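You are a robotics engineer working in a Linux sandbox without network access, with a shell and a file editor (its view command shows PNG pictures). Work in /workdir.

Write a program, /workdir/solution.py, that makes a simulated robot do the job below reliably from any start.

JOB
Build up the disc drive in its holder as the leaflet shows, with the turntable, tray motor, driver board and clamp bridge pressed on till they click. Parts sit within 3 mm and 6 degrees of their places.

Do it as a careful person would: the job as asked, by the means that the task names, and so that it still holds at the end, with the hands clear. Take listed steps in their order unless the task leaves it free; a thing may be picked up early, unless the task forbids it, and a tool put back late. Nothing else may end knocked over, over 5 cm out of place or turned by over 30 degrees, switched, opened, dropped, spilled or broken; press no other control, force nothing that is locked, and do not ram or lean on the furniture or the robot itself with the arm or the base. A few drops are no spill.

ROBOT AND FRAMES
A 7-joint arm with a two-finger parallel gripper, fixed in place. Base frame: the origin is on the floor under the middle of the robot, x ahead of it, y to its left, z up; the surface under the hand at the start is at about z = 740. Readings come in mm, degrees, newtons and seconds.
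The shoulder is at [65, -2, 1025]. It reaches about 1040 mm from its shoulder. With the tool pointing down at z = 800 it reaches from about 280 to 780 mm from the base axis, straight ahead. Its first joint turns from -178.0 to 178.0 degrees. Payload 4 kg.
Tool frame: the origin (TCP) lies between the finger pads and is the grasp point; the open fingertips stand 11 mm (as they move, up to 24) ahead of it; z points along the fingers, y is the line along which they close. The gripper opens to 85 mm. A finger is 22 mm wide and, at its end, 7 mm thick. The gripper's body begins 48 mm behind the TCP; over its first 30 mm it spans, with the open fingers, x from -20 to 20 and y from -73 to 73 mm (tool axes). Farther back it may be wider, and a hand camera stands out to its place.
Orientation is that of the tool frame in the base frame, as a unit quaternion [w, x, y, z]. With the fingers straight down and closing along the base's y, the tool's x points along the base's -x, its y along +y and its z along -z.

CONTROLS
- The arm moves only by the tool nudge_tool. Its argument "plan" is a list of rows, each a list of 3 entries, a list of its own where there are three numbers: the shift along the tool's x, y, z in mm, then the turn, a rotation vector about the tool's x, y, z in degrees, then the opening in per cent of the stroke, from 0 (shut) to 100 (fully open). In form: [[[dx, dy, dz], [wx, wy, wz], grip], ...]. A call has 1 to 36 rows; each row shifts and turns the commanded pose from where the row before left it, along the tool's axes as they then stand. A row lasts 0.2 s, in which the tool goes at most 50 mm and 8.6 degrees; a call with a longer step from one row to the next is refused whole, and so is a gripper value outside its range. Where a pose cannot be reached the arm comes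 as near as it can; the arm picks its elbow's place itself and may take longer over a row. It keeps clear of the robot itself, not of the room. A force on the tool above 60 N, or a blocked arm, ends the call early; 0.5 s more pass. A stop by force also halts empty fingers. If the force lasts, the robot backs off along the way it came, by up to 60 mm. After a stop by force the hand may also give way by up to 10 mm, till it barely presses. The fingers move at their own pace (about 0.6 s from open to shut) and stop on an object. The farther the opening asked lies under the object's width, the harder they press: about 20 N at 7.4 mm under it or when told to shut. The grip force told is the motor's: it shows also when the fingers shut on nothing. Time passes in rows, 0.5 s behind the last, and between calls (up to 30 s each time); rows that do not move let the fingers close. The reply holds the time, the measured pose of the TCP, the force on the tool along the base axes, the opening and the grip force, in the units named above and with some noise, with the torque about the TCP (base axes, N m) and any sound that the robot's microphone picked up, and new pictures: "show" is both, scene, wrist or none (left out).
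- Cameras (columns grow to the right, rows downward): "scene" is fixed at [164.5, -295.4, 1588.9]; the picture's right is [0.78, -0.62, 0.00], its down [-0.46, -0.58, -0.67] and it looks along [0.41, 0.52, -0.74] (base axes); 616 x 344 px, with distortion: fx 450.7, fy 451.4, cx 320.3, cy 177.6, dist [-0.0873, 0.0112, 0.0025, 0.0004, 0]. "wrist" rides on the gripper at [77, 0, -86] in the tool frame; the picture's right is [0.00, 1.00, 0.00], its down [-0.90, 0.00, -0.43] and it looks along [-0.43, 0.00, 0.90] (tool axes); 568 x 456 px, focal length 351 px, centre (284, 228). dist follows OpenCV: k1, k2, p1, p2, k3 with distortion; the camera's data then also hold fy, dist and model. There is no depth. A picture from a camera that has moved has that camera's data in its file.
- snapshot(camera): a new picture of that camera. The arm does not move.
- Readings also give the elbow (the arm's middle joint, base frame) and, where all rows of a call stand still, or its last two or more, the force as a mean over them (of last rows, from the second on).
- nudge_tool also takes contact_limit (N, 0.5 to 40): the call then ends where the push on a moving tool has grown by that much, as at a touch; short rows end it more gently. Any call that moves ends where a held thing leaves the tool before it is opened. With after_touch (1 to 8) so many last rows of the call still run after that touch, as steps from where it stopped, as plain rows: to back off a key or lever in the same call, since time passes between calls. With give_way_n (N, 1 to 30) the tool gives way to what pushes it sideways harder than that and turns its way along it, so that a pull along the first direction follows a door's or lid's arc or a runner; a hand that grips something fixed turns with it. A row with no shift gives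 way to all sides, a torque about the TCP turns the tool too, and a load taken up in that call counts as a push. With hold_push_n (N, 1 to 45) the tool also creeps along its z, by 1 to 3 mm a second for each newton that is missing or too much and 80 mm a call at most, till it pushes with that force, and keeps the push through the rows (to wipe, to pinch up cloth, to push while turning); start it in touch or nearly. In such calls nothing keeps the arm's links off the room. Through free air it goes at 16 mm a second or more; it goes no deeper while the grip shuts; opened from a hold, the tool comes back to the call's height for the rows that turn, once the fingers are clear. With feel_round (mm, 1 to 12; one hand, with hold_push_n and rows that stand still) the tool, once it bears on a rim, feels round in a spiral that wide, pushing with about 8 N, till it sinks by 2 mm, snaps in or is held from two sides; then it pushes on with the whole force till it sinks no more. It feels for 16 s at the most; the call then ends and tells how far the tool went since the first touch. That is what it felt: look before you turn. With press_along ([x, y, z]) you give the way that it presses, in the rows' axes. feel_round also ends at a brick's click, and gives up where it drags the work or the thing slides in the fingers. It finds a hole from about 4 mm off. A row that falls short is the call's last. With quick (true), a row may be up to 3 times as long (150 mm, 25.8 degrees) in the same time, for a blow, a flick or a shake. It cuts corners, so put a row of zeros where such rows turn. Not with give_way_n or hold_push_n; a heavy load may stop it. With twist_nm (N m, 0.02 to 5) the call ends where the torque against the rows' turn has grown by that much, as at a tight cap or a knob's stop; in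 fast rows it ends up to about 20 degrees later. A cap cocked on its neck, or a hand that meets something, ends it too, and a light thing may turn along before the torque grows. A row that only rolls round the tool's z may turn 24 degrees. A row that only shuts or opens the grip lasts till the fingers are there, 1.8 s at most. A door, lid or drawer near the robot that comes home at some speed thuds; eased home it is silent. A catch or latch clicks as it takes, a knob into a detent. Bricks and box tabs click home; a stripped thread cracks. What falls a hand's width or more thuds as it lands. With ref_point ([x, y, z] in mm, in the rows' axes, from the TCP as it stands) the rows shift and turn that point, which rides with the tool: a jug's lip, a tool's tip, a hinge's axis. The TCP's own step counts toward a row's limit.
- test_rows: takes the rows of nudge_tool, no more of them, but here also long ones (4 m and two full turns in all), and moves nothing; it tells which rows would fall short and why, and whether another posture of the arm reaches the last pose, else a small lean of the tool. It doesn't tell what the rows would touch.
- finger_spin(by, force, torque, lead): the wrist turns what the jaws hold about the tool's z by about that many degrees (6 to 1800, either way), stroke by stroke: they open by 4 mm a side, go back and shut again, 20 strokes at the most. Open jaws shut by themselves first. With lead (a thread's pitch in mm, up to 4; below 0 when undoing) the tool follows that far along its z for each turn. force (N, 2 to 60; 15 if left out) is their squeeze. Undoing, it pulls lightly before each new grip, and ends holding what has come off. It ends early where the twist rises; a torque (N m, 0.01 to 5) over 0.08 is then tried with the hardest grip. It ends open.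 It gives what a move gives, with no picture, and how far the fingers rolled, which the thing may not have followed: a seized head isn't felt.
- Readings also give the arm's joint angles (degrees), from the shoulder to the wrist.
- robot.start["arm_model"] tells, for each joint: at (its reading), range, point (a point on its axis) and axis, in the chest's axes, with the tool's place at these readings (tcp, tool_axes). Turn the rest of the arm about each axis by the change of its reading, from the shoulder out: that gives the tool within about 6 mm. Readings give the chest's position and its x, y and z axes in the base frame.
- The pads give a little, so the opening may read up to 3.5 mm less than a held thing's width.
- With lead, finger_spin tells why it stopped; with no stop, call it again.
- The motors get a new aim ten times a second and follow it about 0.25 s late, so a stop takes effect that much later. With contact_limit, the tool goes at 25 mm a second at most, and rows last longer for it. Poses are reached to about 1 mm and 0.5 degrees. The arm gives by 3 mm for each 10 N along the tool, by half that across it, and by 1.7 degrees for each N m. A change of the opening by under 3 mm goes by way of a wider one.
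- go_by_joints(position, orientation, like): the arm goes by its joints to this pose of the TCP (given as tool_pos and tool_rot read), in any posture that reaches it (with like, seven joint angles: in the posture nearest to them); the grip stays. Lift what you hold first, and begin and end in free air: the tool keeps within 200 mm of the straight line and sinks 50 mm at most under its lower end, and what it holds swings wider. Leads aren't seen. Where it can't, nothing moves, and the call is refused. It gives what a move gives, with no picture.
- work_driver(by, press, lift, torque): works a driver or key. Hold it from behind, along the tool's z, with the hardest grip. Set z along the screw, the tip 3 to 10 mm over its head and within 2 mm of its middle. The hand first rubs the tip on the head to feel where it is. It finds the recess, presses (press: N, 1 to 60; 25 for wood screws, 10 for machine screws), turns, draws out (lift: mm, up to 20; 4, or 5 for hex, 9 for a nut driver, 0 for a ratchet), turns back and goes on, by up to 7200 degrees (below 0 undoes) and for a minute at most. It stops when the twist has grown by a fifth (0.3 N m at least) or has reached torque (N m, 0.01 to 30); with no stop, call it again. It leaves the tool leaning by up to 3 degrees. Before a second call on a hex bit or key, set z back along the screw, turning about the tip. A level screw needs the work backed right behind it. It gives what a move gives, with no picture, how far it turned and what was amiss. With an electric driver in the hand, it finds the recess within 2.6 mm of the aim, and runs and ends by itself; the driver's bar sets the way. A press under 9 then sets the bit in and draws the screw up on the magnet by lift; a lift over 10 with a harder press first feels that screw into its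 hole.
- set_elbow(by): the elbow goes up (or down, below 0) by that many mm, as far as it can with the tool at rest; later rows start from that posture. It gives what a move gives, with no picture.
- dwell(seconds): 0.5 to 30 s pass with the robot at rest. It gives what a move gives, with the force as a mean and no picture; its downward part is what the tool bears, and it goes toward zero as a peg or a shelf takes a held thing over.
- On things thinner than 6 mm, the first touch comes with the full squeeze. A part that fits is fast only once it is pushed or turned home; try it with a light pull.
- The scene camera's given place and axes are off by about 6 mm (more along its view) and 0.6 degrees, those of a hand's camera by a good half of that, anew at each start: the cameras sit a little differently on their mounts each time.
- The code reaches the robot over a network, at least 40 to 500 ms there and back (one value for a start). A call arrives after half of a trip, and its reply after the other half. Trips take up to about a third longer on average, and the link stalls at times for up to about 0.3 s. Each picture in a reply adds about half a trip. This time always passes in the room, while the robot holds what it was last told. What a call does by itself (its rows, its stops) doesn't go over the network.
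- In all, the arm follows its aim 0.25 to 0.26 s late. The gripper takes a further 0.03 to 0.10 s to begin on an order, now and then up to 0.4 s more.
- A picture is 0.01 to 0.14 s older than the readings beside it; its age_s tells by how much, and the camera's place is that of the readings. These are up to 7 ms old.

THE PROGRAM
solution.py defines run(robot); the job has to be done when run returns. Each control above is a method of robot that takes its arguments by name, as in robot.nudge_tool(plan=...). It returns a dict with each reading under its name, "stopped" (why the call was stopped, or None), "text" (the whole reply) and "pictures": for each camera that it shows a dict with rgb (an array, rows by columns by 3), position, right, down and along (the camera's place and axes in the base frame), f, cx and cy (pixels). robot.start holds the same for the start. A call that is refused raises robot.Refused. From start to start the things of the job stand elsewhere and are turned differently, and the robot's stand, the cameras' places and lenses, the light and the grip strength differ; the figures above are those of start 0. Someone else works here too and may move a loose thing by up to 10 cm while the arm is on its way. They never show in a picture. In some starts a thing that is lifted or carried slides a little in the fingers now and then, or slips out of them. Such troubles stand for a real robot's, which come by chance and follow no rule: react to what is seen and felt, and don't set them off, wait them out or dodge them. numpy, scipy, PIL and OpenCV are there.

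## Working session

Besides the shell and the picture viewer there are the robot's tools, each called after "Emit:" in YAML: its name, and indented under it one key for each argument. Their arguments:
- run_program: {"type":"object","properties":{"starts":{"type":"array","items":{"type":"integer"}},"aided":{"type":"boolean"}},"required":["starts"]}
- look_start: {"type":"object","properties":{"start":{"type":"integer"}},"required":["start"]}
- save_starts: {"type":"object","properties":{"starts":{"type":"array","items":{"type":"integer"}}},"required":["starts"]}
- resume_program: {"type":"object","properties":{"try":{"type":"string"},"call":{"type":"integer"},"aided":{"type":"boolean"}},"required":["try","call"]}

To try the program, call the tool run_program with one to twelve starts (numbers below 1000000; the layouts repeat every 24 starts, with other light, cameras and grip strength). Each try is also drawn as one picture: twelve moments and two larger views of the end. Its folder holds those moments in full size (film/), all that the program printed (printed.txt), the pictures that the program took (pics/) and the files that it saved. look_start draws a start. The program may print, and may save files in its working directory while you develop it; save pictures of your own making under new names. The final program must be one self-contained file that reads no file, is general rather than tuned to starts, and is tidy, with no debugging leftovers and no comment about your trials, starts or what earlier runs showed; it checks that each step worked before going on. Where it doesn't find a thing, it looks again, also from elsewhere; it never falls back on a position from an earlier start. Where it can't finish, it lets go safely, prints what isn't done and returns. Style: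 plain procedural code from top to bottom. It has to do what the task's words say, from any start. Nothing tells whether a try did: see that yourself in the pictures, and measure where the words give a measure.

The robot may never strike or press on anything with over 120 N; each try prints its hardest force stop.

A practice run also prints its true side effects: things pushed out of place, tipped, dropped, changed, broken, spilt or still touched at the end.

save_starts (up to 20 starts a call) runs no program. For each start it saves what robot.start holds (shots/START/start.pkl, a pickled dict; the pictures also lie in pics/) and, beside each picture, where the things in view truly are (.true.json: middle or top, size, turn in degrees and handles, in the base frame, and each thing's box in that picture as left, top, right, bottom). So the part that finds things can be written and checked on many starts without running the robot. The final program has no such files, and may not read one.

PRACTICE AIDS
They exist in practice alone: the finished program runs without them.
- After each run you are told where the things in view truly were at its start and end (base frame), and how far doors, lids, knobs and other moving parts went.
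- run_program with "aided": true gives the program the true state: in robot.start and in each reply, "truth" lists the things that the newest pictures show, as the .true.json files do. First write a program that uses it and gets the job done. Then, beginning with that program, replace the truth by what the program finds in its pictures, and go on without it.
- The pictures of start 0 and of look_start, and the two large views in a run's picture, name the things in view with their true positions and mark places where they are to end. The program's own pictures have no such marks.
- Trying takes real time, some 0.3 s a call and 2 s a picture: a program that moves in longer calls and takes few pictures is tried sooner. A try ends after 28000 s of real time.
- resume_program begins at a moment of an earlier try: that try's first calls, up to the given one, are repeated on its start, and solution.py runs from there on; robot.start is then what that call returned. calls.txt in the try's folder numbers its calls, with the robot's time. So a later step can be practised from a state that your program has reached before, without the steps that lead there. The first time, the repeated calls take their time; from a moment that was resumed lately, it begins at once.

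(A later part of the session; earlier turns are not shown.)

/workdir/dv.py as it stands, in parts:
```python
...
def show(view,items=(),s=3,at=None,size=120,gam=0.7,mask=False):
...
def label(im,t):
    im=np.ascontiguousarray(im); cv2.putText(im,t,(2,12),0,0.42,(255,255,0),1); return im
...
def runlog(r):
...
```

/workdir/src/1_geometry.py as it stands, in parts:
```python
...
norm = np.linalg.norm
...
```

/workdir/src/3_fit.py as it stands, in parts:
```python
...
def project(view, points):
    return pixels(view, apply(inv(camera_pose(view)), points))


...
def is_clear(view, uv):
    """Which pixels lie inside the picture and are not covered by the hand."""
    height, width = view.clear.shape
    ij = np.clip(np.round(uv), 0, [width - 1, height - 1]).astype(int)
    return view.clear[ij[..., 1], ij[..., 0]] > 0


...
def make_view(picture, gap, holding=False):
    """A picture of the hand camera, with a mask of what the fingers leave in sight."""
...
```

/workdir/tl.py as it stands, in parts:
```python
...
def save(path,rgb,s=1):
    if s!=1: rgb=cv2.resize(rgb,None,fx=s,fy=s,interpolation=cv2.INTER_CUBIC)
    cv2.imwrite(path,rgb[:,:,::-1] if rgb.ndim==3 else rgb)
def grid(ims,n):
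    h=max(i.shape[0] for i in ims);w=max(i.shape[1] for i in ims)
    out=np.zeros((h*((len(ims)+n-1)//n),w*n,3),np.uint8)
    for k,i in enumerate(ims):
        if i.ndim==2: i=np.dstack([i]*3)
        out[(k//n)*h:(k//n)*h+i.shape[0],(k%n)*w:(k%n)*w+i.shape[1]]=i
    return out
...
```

```bash
cd /workdir; cat src/7_look.py src/8_job.py
```

```text
# ---------------------------------------------------------------- looking round

FRAME_VIEWS = ((0, 25, 230), (0, 0, 200), (-90, 0, 200), (-90, 30, 200), (90, 30, 200), (90, 0, 200))
CLOSE_VIEWS = ((-25, -55), (45, 0), (-25, 55))
LEVELS, CLOSE_LEVELS = (0, 8, 18), (0, 8, 19, 31, 46)
SURE, LIKELY, POSSIBLE = 0.38, 0.25, 0.1


def survey_poses(shift):
    """Poses from which the hand camera sees the whole table, row by row."""
    points = [(x - shift, y - shift, state.table_z) for row, x in enumerate((400, 530, 660, 780))
              for y in (-180, -25, 130, 285, 440)[::(-1) ** row]]
    return [T for T in (camera_over(np.array(point), 320) for point in points) if T is not None]


def survey(shift):
    views = []
    for T in survey_poses(shift):
        raise_elbow()
        views.append(view_from(T))
    return views


def measure_frame(views):
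    """Finds the frame, looks at it from all sides, and fits both it and the camera's mount."""
    frame = find_fixture(FRAME, views, TABLE_LOW, TABLE_HIGH)
    if frame.score < 0.05:
        return None
    middle = frame.T[:3, 3]
    poses = [camera_at(middle, height, heading(middle - SHOULDER) + psi, pitch) for psi, pitch, height in FRAME_VIEWS]
    close = [view_from(T) for T in poses if reachable(T)]
    raise_elbow()
    views = close + [view for view in views if is_clear(view, project(view, apply(frame.T, FRAME.model.points))).mean() > 0.5]
    slack = (20, 20, 20, 0.02, 0.02, 20)
    T = fit(FRAME.model, frame.T, views, (24, 16, 10, 4, 3), slack, calibrate=True)
    frame.T = fit(FRAME.model, right_way_round(FRAME, T, close), views, (10, 4, 3, 3, 2, 2), slack, calibrate=True)
    if abs(frame.T[2, 3] - state.table_z - 8) < 1.5:
        frame.T[2, 3], slack = state.table_z + 8, (20, 20, 0.001, 0.001, 0.001, 20)
    frame.T = fit(FRAME.model, frame.T, views, (2, 2, 1.5, 1.5), slack, calibrate=True)
    support = np.mean([edge_support(FRAME.model, frame.T, view)[0] for view in close])
    return frame if support > 0.55 else None


def find_walls():
    """The cells of the height map that lie beyond the table, as far as it was seen: there may be a wall."""
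    grid = make_grid(TABLE_LOW - 100, TABLE_HIGH + 150, 4.0)
    bare = np.uint8(colour_on_grid(state.survey, 'table', grid, state.table_z) > 0.5)
    bare = cv2.morphologyEx(bare, cv2.MORPH_OPEN, np.ones((4, 4)))
    corners = np.vstack([grid.xy[bare > 0], [(0, -500), (0, 500)]]) - state.ground.low
    room = cv2.fillConvexPoly(np.zeros(state.ground.heights.shape, np.uint8), cv2.convexHull(np.int32(corners)), 1)
    return cv2.dilate(room, np.ones((41, 41))) == 0


def find_free_spot():
    """A point of the bare table within easy reach, with as much room round it as there is."""
    grid = make_grid(TABLE_LOW, TABLE_HIGH, 4.0)
    bare = np.uint8(colour_on_grid(state.survey, 'table', grid, state.table_z) > 0.5)
    room = grid.cell * cv2.distanceTransform(np.pad(bare, 1), cv2.DIST_L2, 5)[1:-1, 1:-1]
    off_best_reach = np.maximum(abs(norm(grid.xy - SHOULDER[:2], axis=2) - 430) - 50, 0)
    merit = np.minimum(room, 90) - 0.5 * off_best_reach - 0.02 * abs(grid.xy[..., 1] - state.frame.T[1, 3])
    return np.r_[grid.xy[np.unravel_index(merit.argmax(), merit.shape)], state.table_z]


def forget(thing):
    """Blanks a thing out of the survey."""
    for view in state.survey:
        blank_out(view, thing)


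def map_ground():
    """Makes the height map from the survey: walls, leaflet, boards, and the frame with what is built in."""
    ground = state.ground = bare_ground()
    state.leaflet = find_leaflet(state.survey, TABLE_LOW, TABLE_HIGH + 70)
    ground.heights = ground.heights + 1000 * find_walls()
    for leaflet in state.leaflet:
        add_to_ground(leaflet)
        forget(leaflet)
    ground.tall = cv2.dilate(ground.heights, np.ones((21, 21)))
    state.boards = []
    for thing in (GREY_BOARD, DARK_BOARD):
        board = find_fixture(thing, state.survey, TABLE_LOW, TABLE_HIGH, [state.frame] + state.boards)
        if board.score > 0.15:
            state.boards.append(board)
    for thing in [state.frame] + state.boards + state.placed:
        add_to_ground(thing)
    state.covers = [state.frame] + [board for board in state.boards if board.kind is GREY_BOARD] + state.placed
    state.free_spot = find_free_spot()


def map_table():
    """Finds the frame and all that stands round it."""
    state.ground = bare_ground()
    move_by_joints(survey_poses(0)[0])
    for shift in (0, 40):
        state.mount, state.hand_margin = np.eye(4), 12
        state.survey = survey(shift)
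        state.table_shade = table_shade(state.survey)
        state.frame = measure_frame(state.survey)
        if state.frame:
            state.table_z, state.hand_margin = state.frame.T[2, 3] - 8, 4
            return map_ground()
    raise Trouble('the drive frame was not found')


def seat_of(step):
    return state.frame.T @ step.seat


def loose_parts(thing, views, low, high, levels, count):
    """Possible parts of one kind, the best first; not those built in. If in doubt, also ones that have fallen over."""
    taken = [middle_of(part) for part in state.placed]
    found = find_parts(thing, views, low, high, levels, count * 2 if thing is ROD else count, taken)
    if state.mishaps or not found or found[0].score < SURE:
        for other in FALLEN:
            found += find_parts(other, views, low, high, levels, count, taken) if other.name == thing.name else []
    return sorted(found, key=lambda part: -part.score)


def look_closely(thing, point):
    """Looks for a part at and round a point from close by; gives the likeliest with its views, or None."""
    for _ in range(3):
        poses = [camera_over(point, 230 if thing.step >= 2 else 200, aside) for aside in CLOSE_VIEWS]
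        views = [view_from(T) for T in poses if T is not None]
        for view, leaflet in product(views, state.leaflet):
            blank_out(view, leaflet)
        found = loose_parts(thing, views, point[:2] - 130, point[:2] + 130, CLOSE_LEVELS, 3) if views else []
        part = max(found, key=lambda part: part.score + 0.1 * (norm(middle_of(part) - point) < 20), default=None)
        if part is None or part.score < POSSIBLE:
            return None
        if norm((middle_of(part) - point)[:2]) < 40:
            part = part if part.score > CONVINCING else polish(part, views)
            part.T, part.views = not_sunk(thing, part.T), views
            return part
        point = middle_of(part)
    return None


def locate(thing, hint):
    """Finds a loose part: at the hint if there is one, else by the survey; surveys anew if it is not there."""
    seen = [look_closely(thing, hint)] if hint is not None else []
    for shift in (None, 40, -20)[hint is not None:]:
        if seen and seen[-1] and seen[-1].score > SURE:
            break
        if shift is not None:
            state.survey = survey(shift)
            map_ground()
        for guess in loose_parts(thing, state.survey, TABLE_LOW, TABLE_HIGH, LEVELS, 4)[:3]:
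            if guess.score > POSSIBLE and not (seen and seen[-1] and seen[-1].score > SURE):
                seen.append(look_closely(thing, middle_of(guess)))
        if shift is not None and any(part and part.score > LIKELY for part in seen):
            break
    part = max(filter(None, seen), key=lambda part: part.score, default=None)
    if part is None or part.score < LIKELY:
        raise Trouble('no %s was found' % thing.name)
    forget(part)
    return part


# ---------------------------------------------------------------- handling the parts

def holds_part(grip):
    return max(grip.width - 5, 1.5) < state.reading['finger_gap'] < grip.width + 5


def check_held(grip):
    if not holds_part(grip):
        raise Mishap('the %s is not between the fingers' % grip.kind.name)


def let_go(spare=RELEASE_SPARE):
    """Opens the fingers a little and draws them up."""
    move(gap=state.reading['finger_gap'] + 2 * spare, rest=4)
    move(shifted(state.tool, UP * 30), shift=8, rest=1, picture=True)


def pad_axes(grip):
    """Axes between the pads: y is the closing line, and z points as nearly down as it can."""
    y = state.tool[:3, 1]
    x = unit(np.cross(UP, y))
    return pose(apply(state.tool, grip.at), np.c_[x, y, np.cross(x, y)])


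def fit_in_hand(grip, T, view, sideways):
    """Fits the held part to a view; it may be off by `sideways` along the pads, and by little else."""
    slack = (sideways, 0.3, 0.05, 0.3 + abs(grip.roll), 0.3, 0.5)
    fitted = fit(grip.kind.model, T, [view], (4, 3, 2, 1.5), slack, pad_axes(grip))
    keep('hand', grip=inv(state.tool) @ fitted, kind=grip.kind.name)
    say('in hand', state.reading['finger_gap'], edge_support(grip.kind.model, fitted, view)[0], (inv(pad_axes(grip)) @ fitted @ inv(state.tool @ grip.in_hand) @ pad_axes(grip))[:3, 3])
    grip.in_hand = inv(state.tool) @ fitted


def allow_for_slide(grip):
    """Looks whether the held part has slid down in the fingers, and by how much."""
    thing, view, T = grip.kind, take_view(True), state.tool @ grip.in_hand
    poses = [shifted(T, slide * pad_axes(grip)[:3, 2]) for slide in np.arange(-1, 8.1, 0.5)]
    scores = [edge_support(thing.model, T, view)[0] * (colour_match(thing, T, view, ()) + 0.1) for T in poses]
    if not grip.flat and max(scores) > 1.25 * max(scores[:5]):
        say('NOTE slid', np.argmax(scores) / 2 - 1, max(scores) / max(scores[:5]))
        T = poses[np.argmax(scores)]
    fit_in_hand(grip, T, view, 0.05)


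def check_unmoved(part):
    """Raises a mishap, once for each place, if the last picture does not show a part where it was seen."""
    seen = agreement(part.kind, part.T, [take_view()], state.covers)
    say('before grip', seen)
    keep('before', kind=part.kind.name, T=part.T)
    if seen < 0.2 * part.score and not any(norm(middle_of(part) - point) < 2 for point in state.doubted):
        state.doubted.append(middle_of(part))
        raise Mishap('the %s is no longer where it was seen' % part.kind.name)


def pick(part, grip):
    """Grips a part and lifts it. At the deck, the pads have to pass between its blocks."""
    T, up = grip.start, part.T[:3, 2] if grip.kind is DECK else UP
    back = unit(up - T[:3, 1] * (up @ T[:3, 1]))
    travel(shifted(T, back * 26), gap=grip.width + 2 * grip.spare, rest=2, picture=True)
    check_unmoved(part)
    state.failed_grips.append(T)
    move(shifted(T, back * 16), shift=10)
    settle(shifted(T, back * 16))
    touched = not move(shifted(T, -back * 2 * grip.flat), shift=4, contact_limit=3)
    say('down', touched, state.tool[:3, 3] - T[:3, 3])
    if (state.tool[:3, 3] - T[:3, 3]) @ back > 2.2:
        move(shifted(state.tool, back * 25), shift=8)
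        raise Mishap('the fingers met something on the way down')
    if touched and grip.flat:
        press(4, 1)
    move(gap=0, rest=4, picture=True)
    say('shut', state.reading['finger_gap'], state.reading['force'])
    check_held(grip)
    grip.in_hand[:3, 3] += [1, 0, 1] * apply(inv(state.tool), T[:3, 3])
    fit_in_hand(grip, state.tool @ grip.in_hand, take_view(True), 0.05 if grip.flat else 0.7)
    move(shifted(state.tool, UP * 30), shift=6)
    check_held(grip)
    state.failed_grips.pop()


def carry(grip, over):
    """Takes the held part to over where it is to end: low and slowly, so that it does not tumble if it slips."""
    goal = shifted(grip.end @ inv(grip.in_hand), UP * over)
    points = np.vstack([apply(grip.in_hand, grip.kind.model.points), hand_points(grip.width, grip.width)])
    hanging = max(-(points @ T[2, :3]).min() for T in (state.tool, goal))
    travel(goal, CARRY_CLEARANCE + hanging, shift=20, rest=1, picture=True)
    check_held(grip)
    allow_for_slide(grip)


def set_down(grip):
    """Sets the held part down outside the drive and lets go."""
    carry(grip, 18)
    T = grip.end @ inv(grip.in_hand)
    move(shifted(T, -UP * 4), shift=3, contact_limit=3)
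    say('aside', state.tool[:3, 3] - T[:3, 3])
    let_go(6)


def give_up_hold():
    """Lowers whatever is still held until it rests, and lets go."""
    if state.gap == 0 and state.reading['finger_gap'] > 1.5:
        move(shifted(state.tool, UP * (state.table_z - state.tool[2, 3])), shift=5, contact_limit=3)
    let_go()


def clicked():
    """Whether the last sound was that of a catch taking."""
    return state.sounds[-1:] == ['snap']


def insert(step, grip):
    """Lowers the held part into its seat, feeling for the way in; gives how far it stays over the seat."""
    T = grip.end @ inv(grip.in_hand)
    move(shifted(T, UP * (step.entry + 2)), shift=5)
    settle(shifted(T, UP * (step.entry + 2)))
    state.sounds.append('start')
    move(shifted(T, -UP * 3), shift=3, contact_limit=4)
    say('lowered', state.tool[:3, 3] - T[:3, 3], state.reading['force'])
    for force, options in ((6, {}), (8, {'feel_round': 3})):
        check_held(grip)
        if clicked() or state.tool[2, 3] - T[2, 3] < (2.5 if step.clicks else 1.2):
            break
        press(force, 2, **options)
        say('pushed', force, state.tool[:3, 3] - T[:3, 3], state.reading['force'])
    if norm(state.reading['force']) > 7:
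        press(3, 2)
    return 0.0 if clicked() else state.tool[2, 3] - T[2, 3]


def build_in(step, grip):
    """Carries the held part to its seat, puts it in and lets go; gives how far it stayed over the seat.

    After a miss it tries anew. A part that is stuck on its pin is not pulled: the frame would come with it.
    """
    for _ in range(3):
        carry(grip, step.entry + 14)
        left = insert(step, grip)
        if left < max(1.7 if step.kind is ROD else 2.7, step.entry - 4):
            let_go()
            return left
        move(shifted(state.tool, UP * (step.entry + 6)), shift=4)
    raise Mishap('the %s would not go in' % step.kind.name)


def press_home(step, left=0.0):
    """Presses on a part with the fingertips, harder each time, until it clicks or is down. They straddle a pin."""
    seat, gap = seat_of(step), 6 * (step.entry > 12)
    top = np.r_[apply(seat, step.kind.holds[0].at)[:2], apply(seat, step.kind.model.corners)[:, 2].max()]
    turns = [tool_turn(heading(state.frame.T[:3, 0]) + psi, pitch) for psi in (0, 180, 90, 270) for pitch in (0, 8, 16)]
    obstacles = widened(state.ground.heights)
    T = min((pose(top + UP - R[:, 2] * fingertip(gap), R) for R in turns),
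            key=lambda T: stance_cost(T, obstacles, gap, 0, np.inf) + 5 * norm(T[:2, 2]))
    travel(shifted(T, UP * (left + 20)), gap=gap, rest=3)
    move(shifted(T, UP * (left + 6)), shift=5)
    settle(shifted(T, UP * (left + 6)))
    state.sounds.append('start')
    for force in (5, 10, 20):
        move(shifted(T, -UP * 18), shift=2, contact_limit=force)
        say('pressed', force, state.tool[:3, 3] - T[:3, 3])
        if clicked() if step.clicks else state.tool[2, 3] < T[2, 3]:
            break
    move(shifted(T, UP * 30), shift=6, rest=1, picture=True)


def is_in_seat(step, T):
    """Whether a part in this pose sits well within what the job allows."""
    thing, seat = step.kind, seat_of(step)
    off = apply(T, thing.model.middle) - apply(seat, thing.model.middle)
    turns = range(0, 360, 2) if thing.turns is ROUND else thing.turns
    return norm(off * [1, 1, 0.7]) < 2.5 and any(is_near(A @ pose(R=rot(z=turn)), seat, np.inf, 5)
                                                 for A in both_ways(thing, T) for turn in turns)


def rod_ends_show(seat, views):
    """Whether a bright rod's end shows in each of the two black blocks of a seat."""
    across = np.arange(-4.5, 4.6, 0.5)
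    for end in ((2, 3, 4), (56, 57, 58)):
        points = apply(seat, [[(x, 0, z) for z in end] for x in across]) + 1.8 * UP
        lights = [shades(sample(view.image, project(view, points)))[..., 2].mean(1) for view in views]
        if all(light[7:12].max() - max(light[:5].min(), light[-5:].min()) < 0.7 for light in lights):
            return False
    return True


def looks_seated(step):
    """Looks at the part just let go from two sides, and says whether it lies in its seat."""
    thing, seat = step.kind, seat_of(step)
    middle, views = apply(seat, thing.model.middle), [take_view()]
    keep('released', kind=thing.name, T=seat)
    psi = split_turn(state.tool)[0]
    poses = [camera_at(middle, 170, psi + side, pitch) for pitch in (8, 20, -8) for side in (70, -70)]
    views.append(view_from(min(poses, key=lambda T: (grazes(T), not reachable(T), abs(last_joint(T)) > 100))))
    keep('seat', kind=thing.name, T=seat)
    if thing is ROD:
        say('seated', rod_ends_show(seat, views))
        return rod_ends_show(seat, views)
    T = fit(thing.model, seat, views, (5, 4, 3, 2, 1.5), (2, 2, 2, 1, 1, 2), covers=state.covers)
    support = np.mean([edge_support(thing.model, T, view, state.covers)[0] for view in views])
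    say('seated', support, agreement(thing, T, views, state.covers), (apply(T, thing.model.middle) - middle) @ state.frame.T[:3, :3], rotvec(T[:3, :3] @ seat[:3, :3].T))
    return support > 0.4 and is_in_seat(step, T)


def make_sure(step, left):
    """Checks a part that has been put in, and presses it home if it stands high or has not clicked."""
    seated = looks_seated(step)
    if (step.clicks and not clicked()) if seated else left > 1.7:
        press_home(step, left)
        seated = looks_seated(step)
    if not seated:
        raise Mishap('the %s is not seen in its seat' % step.kind.name)
    if step.clicks and not clicked():
        raise Mishap('the %s did not click' % step.kind.name)


def recover(part, grip):
    """After a mishap: puts down whatever is still held. Gives the point near which the part should be."""
    if grip and state.gap == 0:
        move(rest=3)
        if holds_part(grip):
            spot = end_aside(grip.kind, grip.width, inv(grip.in_hand), widened(state.ground.heights))[1]
            grip.end = part.T if spot is None or grip.kind is DRIVER_BOARD else spot
            with suppress(Mishap):
                set_down(grip)
    point = np.r_[apply(state.tool, UP * fingertip(state.gap))[:2], state.table_z + 8]
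    give_up_hold()
    return point


def install(step):
    """Does one step of the leaflet, and goes at it anew after a mishap."""
    hint, state.failed_grips, state.doubted, state.mishaps = None, [], [], 0
    for _ in range(12):
        part = grip = None
        try:
            raise_elbow()
            part = locate(step.kind, hint)
            if not step.clicks and is_in_seat(step, part.T):
                return
            grip = choose_grip(step.kind, part, seat_of(step))
            if grip is None:
                raise Trouble('the %s cannot be reached' % step.kind.name)
            say(step.kind.name, part.score, middle_of(part), 'tilt', tilt_of(part.kind, part.T), 'cost', grip.cost, grip.to_seat, grip.width, grip.spare, grip.roll, split_turn(grip.start), split_turn(grip.end @ inv(grip.in_hand)))
            pick(part, grip)
            if not grip.to_seat:
                set_down(grip)
                hint = state.free_spot
                continue
            return make_sure(step, build_in(step, grip))
        except Mishap as mishap:
            say('MISHAP', mishap)
            print('Trying again:', mishap)
            state.mishaps += 1
            hint = recover(part, grip)
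    raise Trouble('the %s could not be put in' % step.kind.name)


def secure_catches(done):
    """Presses once more on the parts that have clicked in before and can still be got at."""
    covered = any(step.kind is BRIDGE for step in done)
    for step in done[:-1]:
        if step.clicks and not (covered and step.kind is TURNTABLE):
            press_home(step)


def begin(robot):
    state.robot, state.gap, state.table_z = robot, STROKE, 740.0
    state.sounds, state.placed, state.offsets, state.leaflet = [], [], [], []
    note(robot.start)
    map_table()
    say('frame', state.frame.T[:3, 3], heading(state.frame.T[:3, 0]), len(state.boards), 'spot', state.free_spot)


def steps_left():
    return STEPS[len(state.placed):]


def run(robot):
    try:
        begin(robot)
        for step in steps_left():
            state.sounds = []
            install(step)
            state.placed.append(Record(kind=step.kind, T=seat_of(step)))
            state.covers.append(state.placed[-1])
            add_to_ground(state.placed[-1])
            if state.sounds.count('snap') - state.sounds.count('pop') < step.clicks:
                secure_catches(STEPS[:len(state.placed)])
        print('The drive is built up.')
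    except (Trouble, Mishap, robot.Refused) as trouble:
        say('TROUBLE', trouble)
        print('Stopped, because %s. Not built in: %s.'
              % (trouble, ', '.join(step.kind.name for step in steps_left()) or 'nothing'))
    give_up_hold()
    move(at_travel_height(state.tool))
```

```bash
cd /workdir; cat dbg.py x1.py dv.py sm2.sh t9.py; ls; ls runs | tail -30
```

```text
import pickle, time, os, traceback, glob
np.set_printoptions(precision=2, suppress=True, linewidth=200)
LOG = []
OUT = open('say.txt', 'w')
CALLS = [0]
def _f(v):
    if isinstance(v, (float, np.floating)): return '%.2f' % v
    if isinstance(v, tuple): return '(' + ' '.join(map(_f, v)) + ')'
    return str(v)
def say(*a):
    print('%d:%.0f/%.0f' % (CALLS[0], state.reading['time'], time.process_time()), *map(_f, a), file=OUT, flush=True)
def keep(tag, **more):
    r = state.reading
    d = {k: v for k, v in r.items() if k != 'pictures'}
    if 'wrist' in (r.get('pictures') or {}):
        d['cam'] = dict(r['pictures']['wrist']); d['cam']['rgb'] = np.asarray(d['cam']['rgb'], np.uint8)
    if LOG and LOG[-1]['time'] == d['time'] and LOG[-1]['tag'] == 'view': LOG.pop()
    d.update(tag=tag, tool=state.tool, call=CALLS[0], **pickle.loads(pickle.dumps(more))); LOG.append(d)
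_view_from = view_from
def view_from(T):
    v = _view_from(T); keep('view'); return v
_note = note
_KNOWN = ('time', 'tool_', 'force', 'moment', 'finger_', 'joint', 'elbow', 'chest', 'truth', 'mean force')
def note(reading):
    _note(reading); CALLS[0] += 1
    odd = [l[:90] for l in reading['text'].split('\n') if l and not l.startswith(_KNOWN) and not l.startswith('stops so far') and 'as much as was asked' not in l and not ('out of reach' in l and l.endswith('row 1'))]
    if odd: say('   >>', *odd)
_KINDS = {k.name: k for k in [s.kind for s in STEPS] + [FRAME, GREY_BOARD, DARK_BOARD, LEAFLET]}
class _P(pickle.Pickler):
    def persistent_id(self, o):
        if isinstance(o, Record) and hasattr(o, 'holds'): return ('kind', o.name)
        if isinstance(o, Record) and hasattr(o, 'focal'):
            return ('view', dict(given=o.given, focal=o.focal, centre=o.centre, clear=np.packbits(o.clear), image=np.uint8(o.image + 0.5)))
        if o is state.robot or o is state.reading: return ('none', None)
class _U(pickle.Unpickler):
    def persistent_load(self, p):
        if p[0] == 'kind': return _KINDS[p[1]]
        if p[0] == 'view':
            v = Record(**p[1], shades=None, maps={}); v.image = np.float32(v.image); v.clear = np.unpackbits(v.clear).reshape(v.image.shape[:2])
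            v.edges = (edge_field(v.image) * v.clear).astype(np.complex64); return v
def checkpoint():
    d = dict(vars(state)); d['ground'] = np.float32(state.ground.heights), np.float32(state.ground.tall); d['calls'] = CALLS[0]
    _P(open('ck_%d.pkl' % CALLS[0], 'wb')).dump(d); say('---- checkpoint', len(state.placed))
_install = install
def install(step):
    checkpoint(); return _install(step)
_begin = begin
def begin(robot):
    if robot.start['time'] < 1:
        CALLS[0] = -1
        return _begin(robot)
    d = _U(open(open('/workdir/resume.txt').read().strip(), 'rb')).load(); vars(state).update(d)
    state.robot = robot; state.sounds = []; _note(robot.start); CALLS[0] = d['calls']
    state.ground = bare_ground(); state.ground.heights, state.ground.tall = np.float64(d['ground']); add_to_ground(state.frame)
_ONLY = open('/workdir/only.txt').read().split() if os.path.exists('/workdir/only.txt') else []
_ALL = STEPS
if _ONLY: STEPS = [STEPS[int(i)] for i in _ONLY]
_run = run
def run(robot):
    try:
        _run(robot); view_from(camera_over(state.frame.T[:3, 3], 230))
    except Exception:
        traceback.print_exc(file=OUT); print(traceback.format_exc()[-300:])
    OUT.flush()
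    pickle.dump((LOG, dict(mount=state.mount, offset=state.offset, table_z=state.table_z, shade=state.table_shade, frame=state.frame.T, leaflet=[l.T for l in state.leaflet],
                           tall=np.float16(state.ground.tall[::4, ::4]), boards=[(b.kind.name, b.T) for b in state.boards])), open('log.pkl', 'wb'))
_locate = locate
def locate(thing, hint):
    part = _locate(thing, hint)
    keep('found', kind=thing.name, T=part.T)
    same = [t for t in state.reading.get('truth') or [] if t['name'] == thing.name]
    if same:
        t = min(same, key=lambda t: norm(middle_of(part) - t['centre']))
        say('truth', middle_of(part) - t['centre'], 'tilt', t.get('tilt'), 'seen', angle_between(part.T[:3, 2], UP))
    return part


# experiment: every part is dropped once on its way to the seat
_RNG = np.random.default_rng(5)
_DROPPED = set()
_build_in = build_in
def build_in(step, grip):
    if id(step) in _DROPPED or step.kind in (DECK, BRIDGE): return _build_in(step, grip)
    _DROPPED.add(id(step))
    rng = np.random.default_rng(int(state.frame.T[1, 3] * 1000) + len(state.placed))
    a, b = at_travel_height(state.tool, 105), at_travel_height(grip.end @ inv(grip.in_hand), 105)
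    way = poses_between(a, b, 30); k = int(rng.uniform(0.15, 1.0) * len(way))
    T = way[min(k, len(way) - 1)]
    T2 = T @ pose(R=rot(y=rng.uniform(-25, 25)))
    move(a, T2 if reachable(T2) else T, shift=30)
    move(shifted(state.tool, unit(b[:3, 3] - a[:3, 3]) * 70), gap=grip.width + 14, shift=30)
    say('NOTE dropped')
    raise Mishap('test drop')
"""dev helpers: loads src/*.py into this namespace"""
import glob,pickle,json,time,sys,os
from tl import grid,save
for _f in sorted(glob.glob('/workdir/src/[0-9]*.py')): exec(compile(open(_f).read(),_f,'exec'))
np.set_printoptions(precision=2,suppress=True,linewidth=160)
def reset(h=None):
    state.offset=np.zeros(3); state.mount=np.eye(4) if h is None else pose(h[:3],rot(*h[3:])); state.hand_margin=12; state.leaflet=[]
def mount6(): return np.r_[state.mount[:3,3],rotvec(state.mount[:3,:3])]
def desc(T): return '(%.2f %.2f %.2f yaw %.1f tilt %.1f)'%(*T[:3,3],heading(T[:3,0]),angle_between(T[:3,2],UP))
def show(view,items=(),s=3,at=None,size=120,gam=0.7,mask=False):
    im=(255*(view.image/255.)**gam).astype(np.uint8)
    if mask: im[view.clear==0,0]=160
    im=cv2.resize(im,None,fx=s,fy=s,interpolation=cv2.INTER_CUBIC)
    for k,(m,T) in enumerate(items):
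        for u in visible_edges(m,T,view)[1]: cv2.circle(im,tuple(np.round((u+0.5)*s-0.5).astype(int)),1 if s>2.5 else 0,[(255,0,255),(0,255,0),(255,255,0)][k%3] if len(items)<4 else (255,0,255),-1)
    if at is not None:
        c=(project(view,at)+0.5)*s
        im=cv2.getRectSubPix(im,(int(size*s)//2*2+1,int(size*s)//2*2+1),(float(round(c[0])),float(round(c[1]))))
    return im
SETS=[0,1,2,4,5,8,9,11,12,13,15,16,18]
def data(s): return pickle.load(open(glob.glob(f'/workdir/runs/01[01]_start{s}/log.pkl')[0],'rb'))
KINDS={s.kind.name:s.kind for s in STEPS}
def frame_truth(TR): return np.array([t for t in TR if t['name']=='drive frame'][0]['centre'][:2]+[748.])
def setup(s):
    L,TR=data(s); reset(); state.offset,state.mount,F=pickle.load(open('/workdir/v/cal.pkl','rb'))[s]; state.hand_margin=4
    return L,TR,F
def V_(r): return make_view(r['cam'],r['finger_gap'])
def label(im,t):
    im=np.ascontiguousarray(im); cv2.putText(im,t,(2,12),0,0.42,(255,255,0),1); return im
def perr(K,A,B):
    d=norm(apply(A,K.model.middle)-apply(B,K.model.middle))
    a=angle_between(A[:3,2],B[:3,2]); a=min(a,180-a) if K.reversible else a
    if K.turns is not ROUND: b=abs(wrap(heading(A[:3,0])-heading(B[:3,0]))); a=max(a,min(b,180-b) if len(K.turns)==2 else b)
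    return d,a
def scene(s):
    L,TR,F=setup(s); state.table_z=F[2,3]-8
    V=[V_(r) for r in L[1:13]]; state.table_shade=table_shade(V); state.ground=bare_ground()
    f=f'/workdir/v/fix{s}.pkl'
    if not os.path.exists(f): pickle.dump([find_fixture(K,V,(280,-350),(1000,680),[Record(T=F)]).T for K in(GREY_BOARD,DARK_BOARD)]+[find_leaflet(V,(280,-350),(1050,680))[0].T],open(f,'wb'))
    fx=[Record(kind=K,T=T) for K,T in zip((FRAME,GREY_BOARD,DARK_BOARD,LEAFLET),[F]+pickle.load(open(f,'rb')))]
    state.ground=bare_ground()
    for t in fx: add_to_ground(t)
    state.leaflet=fx[3:]; state.boards=fx[1:3]; state.placed=[]; state.frame=fx[0]; state.covers=fx[:2]; state.fixtures=fx
    return L,TR,F,V
def runlog(r):
    L,S=pickle.load(open(glob.glob(f'/workdir/runs/{r}/log.pkl')[0],'rb'))
    state.offset,state.mount,state.table_z,state.table_shade=S['offset'],S['mount'],S['table_z'],S['shade']; state.hand_margin=4
    state.frame=Record(kind=FRAME,T=S['frame']); state.boards=[Record(kind=GREY_BOARD if 'grey' in n else DARK_BOARD,T=T) for n,T in S['boards']]
    state.ground=bare_ground()
    for t in [state.frame]+state.boards: add_to_ground(t)
    state.leaflet=[Record(kind=LEAFLET,T=T) for T in S.get('leaflet',[])]; [add_to_ground(t) for t in state.leaflet]; state.covers=[state.frame]+state.boards[:1]; state.placed=[]
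    return L
#!/bin/bash
# one line per attempt
for r in "$@"; do for d in runs/${r}*; do echo "== $d"; python - $d/say.txt <<'P'
import sys,re
out=[]; tr=''
num=lambda s:[float(x) for x in re.findall(r'-?\d+\.?\d*',s)]
for l in open(sys.argv[1]):
    l=re.sub(r' +',' ',l.rstrip()); c,rest=l.split(':')[0],l.split(' ',1)[1]
    if rest.startswith('truth'):
        v=num(rest); tr=' TR d%.0f t%.0f/%.0f'%((v[0]**2+v[1]**2+v[2]**2)**.5,v[3],v[4])
    elif ' cost ' in l:
        m=re.match(r'(\D+) ([\d.]+) (\[.*?\]) tilt ([\d.]+) cost ([\d.]+) (\w+) (\S+) (\d) (\S+) (.*)',rest); p=num(m[3]); q=num(m[10])
        out.append('%s %s s%s (%.0f,%.0f,%.0f) t%.0f%s c%.0f %s l%.0f>%.0f'%(c,m[1].split()[-1],m[2][1:],*p,float(m[4]),tr,float(m[5]),'seat' if m[6]=='True' else 'ASIDE',(q[1]**2+q[2]**2)**.5,(q[5]**2+q[6]**2)**.5)); tr=''
    elif not out: continue
    elif rest.startswith('down') and 'True' in rest: out[-1]+=' dn%.0f'%num(rest)[2]
    elif rest.startswith('shut') and num(rest)[0]<1: out[-1]+=' EMPTY'
    elif rest.startswith('pushed'): out[-1]+=' p%.0f'%num(rest)[3]
    elif rest.startswith('pressed'): out[-1]+=' P'
    elif rest.startswith('NOTE'): out[-1]+=' '+rest[5:]
    elif rest.startswith('seated'): out[-1]+=' ok?'+rest.split()[1]
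    elif 'pop' in rest: out[-1]+=' POP'
    elif re.search('MISHAP|TROUBLE|Error|File ',l) and 'test drop' not in l: out[-1]+=' !'+c+' '+re.sub('MISHAP |the ','',rest)[-42:]
for o in out:
    if re.search(r'!|ASIDE|slid|POP| p\d.* p\d| c\d\d| t\d\d| t[7-9]|TR d[3-9]|TR d\d\d',o): print(o)
print('attempts',len(out),l[:50])
P
done; done
# t9.py RUN:call[,call..] ... [size]  crops of logged pictures with the believed pose
from dv import *
ims=[]; size=int(sys.argv[-1]) if sys.argv[-1].isdigit() else 130
for a in sys.argv[1:]:
    if ':' not in a: continue
    r,cs=a.split(':'); L=runlog(r)
    for c in map(int,cs.split(',')):
        e=[e for e in L if e['call']==c and 'cam' in e][-1]; v=make_view(e['cam'],e['finger_gap'],e['tag']=='hand')
        if 'kind' in e:
            K=KINDS[e['kind']]; T=e['tool']@e['grip'] if e['tag']=='hand' else e['T']
            im=show(v,[(K.model,T)],s=300/size,at=apply(T,K.model.middle),size=size)
        else: im=cv2.resize(show(v,s=1),(374,301))
        ims.append(label(im,'%s %d %s'%(r[-2:],c,e['tag'])))
save('v/a.png',grid(ims,4))
dbg.py
dev.py
dv.py
ed.py
eng.py
lib.py
m_big.py
m_big2.py
m_frame.py
m_parts.py
mk.sh
old
only.txt
pics
resume.txt
runs
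shots
sm.sh
sm2.sh
solution.py
src
start0
t1.py
t10.py
t11.py
t12.py
t13.py
t14.py
t15.py
t16.py
t17.py
t18.py
t19.py
t2.py
t20.py
t21.py
t22.py
t23.py
t3.py
t4.py
t5.py
t6.py
t7.py
t8.py
t9.py
tl.py
v
x1.py
011_start2
011_start4
011_start5
011_start8
011_start9
012_start12
013_start12
014_start12
014_start17
015_start10
015_start12
015_start17
015_start6
016_start6
017_start6
018_start0
018_start1
018_start12
018_start17
019_start17
020_start24
020_start25
020_start26
020_start29
020_start36
020_start41
021_start10
021_start19
021_start3
021_start6
```

```bash
cd /workdir; ./sm2.sh 021 | cut -c1-150; cat t6.py t23.py
```

```text
== runs/021_start10
85 damper s.67 (487,-2,755) t90 TR d1 t90/90 c3 ASIDE l35>55
101 damper s.74 (355,365,745) t0 TR d1 t180/0 c2 seat l8>8 p14 p0 ok?0.76
141 damper s.40 (598,394,748) t90 TR d1 t90/90 c4 ASIDE l35>55
198 damper s.71 (675,247,745) t0 TR d1 t0/0 c2 seat l8>8 p8 p1 ok?0.76
220 deck s.76 (455,469,754) t5 TR d1 t5/5 c1 seat l5>0 !227 motor deck is not between fingers
297 rod s.58 (620,14,750) t0 TR d0 t0/90 c0 seat l0>0 ok?True !417 TROUBLE no guide rod was found
attempts 14 417:1100/332 TROUBLE no guide rod was found
== runs/021_start19
122 damper s.77 (521,-31,753) t0 TR d1 t0/0 c3 seat l0>0 p12 p1 ok?0.70
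178 damper s.41 (414,-83,747) t90 TR d0 t90/90 c6 ASIDE l25>55
211 damper s.45 (501,-51,755) t90 TR d1 t90/90 c3 ASIDE l35>55 EMPTY !218 orange damper is not between fingers
225 damper s.43 (501,-49,755) t89 TR d0 t90/91 c4 ASIDE l34>55 EMPTY !232 orange damper is not between fingers
266 damper s.43 (525,-57,755) t89 TR d1 t90/89 c3 ASIDE l34>55 EMPTY !273 orange damper is not between fingers
279 damper s.41 (517,-54,755) t89 TR d1 t90/91 c4 ASIDE l34>55 EMPTY !286 orange damper is not between fingers
292 damper s.43 (519,-57,755) t90 TR d1 t90/90 c3 ASIDE l35>55
331 deck s.78 (465,260,764) t13 TR d1 t13/13 c1 seat l13>0 dn6 !338 fingers met something on way down
343 deck s.80 (465,260,764) t13 TR d0 t13/13 c1 seat l13>0 ok?0.82
383 rod s.61 (575,-138,750) t0 TR d1 t45/90 c0 seat l0>0 dn-1 ok?True
424 rod s.54 (745,-179,747) t9 TR d2 t25/81 c1 seat l1>8 ok?True
488 sled s.56 (724,113,747) t180 TR d1 t180/180 c22 ASIDE l55>45
524 turntable s.78 (718,198,746) t0 TR d0 t0/0 c0 seat l0>0 dropped !595 TROUBLE no turntable was found
attempts 24 595:1438/439 TROUBLE no turntable was found
== runs/021_start3
52 damper s.67 (643,264,753) t0 TR d1 t0/0 c6 seat l16>16 dn5 !56 fingers met something on way down
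99 damper s.53 (733,126,748) t88 TR d1 t90/88 c26 ASIDE l20>55 EMPTY !106 blue damper is not between fingers
112 damper s.47 (734,125,748) t90 TR d1 t90/90 c13 ASIDE l18>45 EMPTY !116 blue damper is not between fingers
123 damper s.53 (741,127,748) t86 TR d1 t90/86 c11 ASIDE l29>55
140 damper s.73 (382,-212,745) t0 TR d1 t180/0 c2 seat l8>8 p17 p0 ok?0.62
178 damper s.80 (513,22,753) t0 TR d1 t180/0 c3 seat l0>0 p6 p-0 ok?0.62
294 damper s.42 (550,288,764) t0 TR d11 t180/0 c2 seat l0>0 !298 orange damper is not between fingers
346 damper s.40 (550,288,764) t0 TR d11 t180/0 c2 seat l0>0 !353 orange damper is not between fingers
361 damper s.39 (550,288,764) t0 TR d11 t180/0 c4 seat l8>8 !368 orange damper is not between fingers !454 TROUBLE no orange damper was found
attempts 14 454:1055/239 TROUBLE no orange damper was found
== runs/021_start6
106 damper s.64 (501,241,755) t88 TR d1 t90/92 c53 ASIDE l24>55 !112 blue damper is not between fingers
125 damper s.63 (505,237,755) t88 TR d1 t90/88 c8 ASIDE l33>55 !132 blue damper is not between fingers
140 damper s.64 (503,229,755) t89 TR d1 t90/91 c48 ASIDE l20>45 dn10 !147 fingers met something on way down
152 damper s.58 (502,229,756) t89 TR d1 t90/89 c30 ASIDE l26>55 dn2 !159 blue damper is not between fingers
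167 damper s.61 (498,229,756) t89 TR d1 t90/91 c44 ASIDE l17>55 dn11 !171 fingers met something on way down
176 damper s.60 (497,230,755) t90 TR d0 t90/90 c51 ASIDE l18>55 dn11 !183 fingers met something on way down
188 damper s.63 (497,230,755) t90 TR d0 t90/90 c49 ASIDE l18>55 dn10 !195 fingers met something on way down
200 damper s.62 (497,230,755) t89 TR d0 t90/89 c50 ASIDE l10>45
233 damper s.59 (496,250,763) t89 TR d0 t91/89 c2 ASIDE l36>55 dn4 !240 fingers met something on way down
245 damper s.55 (496,250,763) t89 TR d0 t91/91 c4 ASIDE l34>55 dn6 !252 fingers met something on way down
258 damper s.51 (496,249,763) t88 TR d1 t91/88 c6 ASIDE l33>45 dn4 !265 fingers met something on way down !267 TROUBLE blue damper could not be put in
attempts 14 267:703/182 TROUBLE the blue damper could not be p
from dv import *
RES=pickle.load(open('v/seed.pkl','rb'))
_uh=unknown_heights
def unknown_heights(part,views):
    H=_uh(part,views)
    for p in gone:
        m=cv2.dilate(np.uint8(from_above(p.kind.model,p.T,state.ground)[0]>0),np.ones((15,15)))>0; H[m]=state.ground.heights[m]
    return H
import dv; dv.unknown_heights=unknown_heights
for s in map(int,sys.argv[1:]):
    L,TR,F,V=scene(s); state.survey=V; state.free_spot=find_free_spot(); state.failed_grips=[]; used=set(); gone=[]; o=[]; t=time.time()
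    for st in STEPS:
        K=st.kind
        c=[r for r in RES[s] if r[1]==K.name and r[0] not in used]
        if c:
            i,n,T,*_=c[0]; used.add(i)
            part=Record(kind=K,T=T,views=[V_(L[i]),V_(L[i+1])])
            if L[i]['tag']['tilt']==0 and K not in(BRIDGE,DECK) and tilt_of(K,T)<8: part.T=levelled(K,T)
            if K is ROD: part.T=best_of(K,[turned(K,T,R) for R in attitudes(K,levelled(K,T))],part.views,4,3).T
            g=choose_grip(K,part,F@st.seat); gone.append(part)
            if g is None: o.append(K.name+' NONE')
            elif g.cost>4.5 or not g.to_seat: o.append('%s t%.0f %s c%.1f w%.0f/%d r%d lean %.0f>%.0f%s'%(K.name,tilt_of(K,part.T),'seat' if g.to_seat else 'ASIDE',g.cost,g.width,g.spare,g.roll,norm(split_turn(g.start)[1]),norm(split_turn(g.end@inv(g.in_hand))[1]),'' if g.to_seat else ' res %.0f'%tilt_of(K,g.end)))
        add_to_ground(Record(kind=K,T=F@st.seat))
    print(s,state.free_spot[:2],' | '.join(o),'%.0fs'%(time.time()-t),flush=True)
# offline: plans for parts lying in odd attitudes on the bare table
from dv import *
L,TR,F,V=scene(12); state.survey=V; state.free_spot=find_free_spot(); state.failed_grips=[]
import dv; dv.unknown_heights=lambda p,v: state.ground.heights
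cases=[(DOUBLE_GEAR,rot(x=180)),(DOUBLE_GEAR,rot(x=50)),(DOUBLE_GEAR,rot(x=90)),(LARGE_GEAR,rot(x=180)),(LARGE_GEAR,rot(x=90)),(TURNTABLE,rot(x=180)),(TURNTABLE,rot(x=90)),(CLAMPER,rot(x=180)),(CLAMPER,rot(x=90)),(TRAY_MOTOR,rot(x=137)),(TRAY_MOTOR,rot(x=180)),(BLUE_DAMPER,rot(x=90)),(SLED,rot(x=90)),(SLED,rot(x=180)),(DRIVER_BOARD,rot(y=-90)),(DRIVER_BOARD,rot(y=78))]
for K,R in cases[int(sys.argv[1])::2]:
    st=next(s for s in STEPS if s.kind is K); o=[]; t=time.time()
    for yaw in (0,70,200):
        T=pose((420,-60,0),rot(z=yaw)@R); T=shifted(T,UP*(state.table_z-apply(T,K.model.points)[:,2].min()))
        g=choose_grip(K,Record(kind=K,T=T,views=[]),F@st.seat)
        o.append('NONE' if g is None else '%s c%.1f w%.0f lean %.0f>%.0f%s'%('seat' if g.to_seat else 'ASIDE',g.cost,g.width,norm(split_turn(g.start)[1]),norm(split_turn(g.end@inv(g.in_hand))[1]),'' if g.to_seat else ' res %.0f drop %.0f'%(tilt_of(K,g.end),apply(g.end,K.model.points)[:,2].min()-state.table_z)))
    print(K.name,int(round(angle_between(R[:,2],UP))),' | '.join(o),'%.0fs'%(time.time()-t),flush=True)
```

```bash
cd /workdir; ./sm2.sh 020 | cut -c1-170; grep -h -B3 -A1 "left the tool" runs/020*/say.txt runs/021*/say.txt runs/018*/say.txt | cut -c1-190 | head -70
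```

```text
== runs/020_start24
112 deck s.66 (568,534,765) t12 c3 seat l13>25 !119 motor deck is not between fingers
186 sled s.48 (602,204,751) t16 c4 ASIDE l9>8
287 motor s.41 (464,15,754) t26 c0 ASIDE l18>8 !294 arm was stopped on its way
375 board s.60 (679,38,762) t0 c0 seat l0>0 p9 p1 ok?0.72
394 bridge s.62 (677,492,763) t7 c3 seat l18>16 ok?0.81 P ok?0.72
attempts 18 439:1232/313 seated 0.75 0.55 [0.48 0.16 0.69] [-0
== runs/020_start25
117 deck s.49 (558,495,767) t13 c1 seat l13>0 ok?0.83
155 rod s.67 (654,126,750) t0 c0 seat l0>0 dn-0 EMPTY !160 guide rod is not between fingers
186 sled s.60 (875,57,747) t0 c4 ASIDE l35>35
280 gear s.53 (483,-46,750) t0 c0 seat l0>0 !286 arm was stopped on its way
294 gear s.63 (518,179,750) t180 c157 ASIDE l35>55 dn6 !301 fingers met something on way down
306 gear s.65 (518,179,750) t180 c157 ASIDE l35>55 dn6 !313 fingers met something on way down
318 gear s.64 (518,179,750) t180 c156 ASIDE l35>55 dn6 !323 fingers met something on way down
328 gear s.66 (518,179,750) t180 c153 ASIDE l35>55 dn6 !335 fingers met something on way down
341 gear s.62 (518,179,750) t180 c153 ASIDE l35>55 dn6 !346 fingers met something on way down
352 gear s.63 (518,179,750) t180 c157 ASIDE l35>55 dn6 !359 fingers met something on way down
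364 gear s.63 (518,179,750) t180 c149 ASIDE l35>55 dn6 !371 fingers met something on way down
377 gear s.58 (518,179,750) t180 c157 ASIDE l35>55 dn6 !384 fingers met something on way down !386 TROUBLE double gear could not be put in
attempts 22 386:1020/322 TROUBLE the double gear could not be 
== runs/020_start26
55 damper s.84 (593,6,753) t0 c2 seat l8>8 !63 blue damper is not between fingers
68 damper s.85 (604,6,753) t0 c2 seat l8>8 !69 blue damper is no longer where it was seen
134 deck s.74 (482,402,761) t13 c1 seat l13>0 dn6 !141 fingers met something on way down
147 deck s.75 (481,402,761) t13 c1 seat l13>0 dn6 !154 fingers met something on way down
160 deck s.75 (481,402,761) t13 c3 seat l12>25 !168 motor deck has slid in fingers !169 TROUBLE arm was stopped on its way
attempts 9 169:382/60 TROUBLE the arm was stopped on its way
== runs/020_start29
119 deck s.68 (522,430,764) t12 c1 seat l12>0 ok?0.85
139 rod s.62 (584,-118,742) t0 c25 seat l25>25 dn-0 ok?True
270 motor s.42 (501,157,755) t38 c1 ASIDE l13>25
attempts 16 387:984/317 seated 0.81 0.62 [-0.17 -0.15 0.58] [-
== runs/020_start36
72 damper s.69 (431,-137,745) t0 c3 seat l0>0 p1 p1 ok?0.66
117 deck s.70 (574,416,759) t8 c1 seat l8>0 ok?0.78
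135 rod s.99 (733,-187,742) t0 c7 ASIDE l35>35 dn-0
152 rod s.93 (358,260,742) t0 c0 seat l0>0 dn-1 !161 guide rod has slid in fingers
attempts 17 404:1060/294 seated 0.66 0.50 [-0.81 -0.01 0.37] [
== runs/020_start41
52 damper s.62 (738,344,745) t0 c3 seat l16>16 !60 blue damper has slid in fingers
89 damper s.74 (725,193,745) t0 c3 seat l8>8 !97 orange damper has slid in fingers
124 damper s.73 (514,-13,753) t0 c2 seat l0>0 !129 orange damper has slid in fingers
158 deck s.63 (369,460,764) t19 c1 seat l19>0 dn7 !165 fingers met something on way down
198 deck s.61 (368,460,764) t18 c1 seat l18>0 dn6 !205 fingers met something on way down
210 deck s.65 (368,460,764) t19 c4 seat l16>35 ok?0.63
301 sled s.65 (798,-63,747) t0 c1 seat l8>8 !302 laser sled is no longer where it was seen
attempts 21 465:1198/397 seated 0.63 0.46 [-0.57 0.67 -0.07] [
291:835/214 down False [ 0.89 -0.8  -0.25]
292:837/214 shut 23.90 [-1.0, -0.8, -0.6]
293:839/214 in hand 23.90 0.56 [-0.44 -0.11 -0.  ]
294:841/214    >> stopped in row 7: the held thing left the tool; the commanded pose is now the measured one
294:841/214 MISHAP the arm was stopped on its way
--
283:748/237 down False [-0.41  0.04 -0.34]
284:750/237 shut 34.30 [0.5, 0.4, 0.6]
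285:752/237 in hand 34.30 0.59 [-0.02 -0.19  0.01]
286:755/237    >> stopped in row 16: the held thing left the tool; the commanded pose is now the measured on
286:755/237 MISHAP the arm was stopped on its way
--
167:374/60 in hand 25.80 0.76 [-0.53 -0.17  0.05]
168:380/60 in hand 25.30 0.22 [ 0.02  0.16 -0.  ]
168:380/60 MISHAP the motor deck has slid in the fingers
169:382/60    >> stopped in row 5: the held thing left the tool; the commanded pose is now the measured one
169:382/60 TROUBLE the arm was stopped on its way
--
226:505/63 shut 25.80 [-0.5, -0.1, 1.2]
226:505/63 in hand 25.80 0.76 [0.14 0.14 0.01]
227:507/63 MISHAP the motor deck is not between the fingers
228:508/63    >> stopped in row 2: the held thing left the tool; the commanded pose is now the measured one
234:520/66 truth [ 0.37  0.3  -0.1 ] tilt 4 seen 4.65
--
411:944/216 down True [-0.34 -0.63 -0.54]
413:948/216 shut 4.10 [-0.2, -0.6, 4.4]
413:948/216 in hand 4.10 0.62 [ 0.   -0.08  0.  ]
415:951/216    >> heard: thud stopped in row 5: the held thing left the tool; the commanded pose is now the measured one
416:952/216 NOTE dropped
```

```bash
cd /workdir; export OMP_NUM_THREADS=1 OPENBLAS_NUM_THREADS=1; cat > t24.py <<'E'
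# t24.py RUN x y z fromcall : crops of the logged views that show a point
from dv import *
L=runlog(sys.argv[1]); p=np.array(list(map(float,sys.argv[2:5]))); c0=int(sys.argv[5]); ims=[]
E=[e for e in L if e['call']>=c0 and 'cam' in e and e['tag'] in('view','found')]
for e in E:
    v=make_view(e['cam'],e['finger_gap'])
    if is_clear(v,project(v,p)) and norm(v.given[:3,3]-p)<float(sys.argv[6]) and len(ims)<4:
        ims.append(label(show(v,s=2.2,at=p,size=170),'%d'%e['call']))
save(sys.argv[7],grid(ims,4))
E
python t24.py 021_start10 620 252 763 310 290 v/a1.png; python t24.py 021_start19 522 95 761 535 290 v/a2.png; python t24.py 021_start3 500 203 755 290 290 v/a3.png; python -c "
from PIL import Image
ims=[Image.open('/workdir/v/a%d.png'%i) for i in (1,2,3)]
W=max(i.width for i in ims); H=sum(i.height for i in ims); o=Image.new('RGB',(W,H)); y=0
for i in ims: o.paste(i,(0,y)); y+=i.height
o.save('/workdir/v/a.png')"
```

```text
(no output)
```

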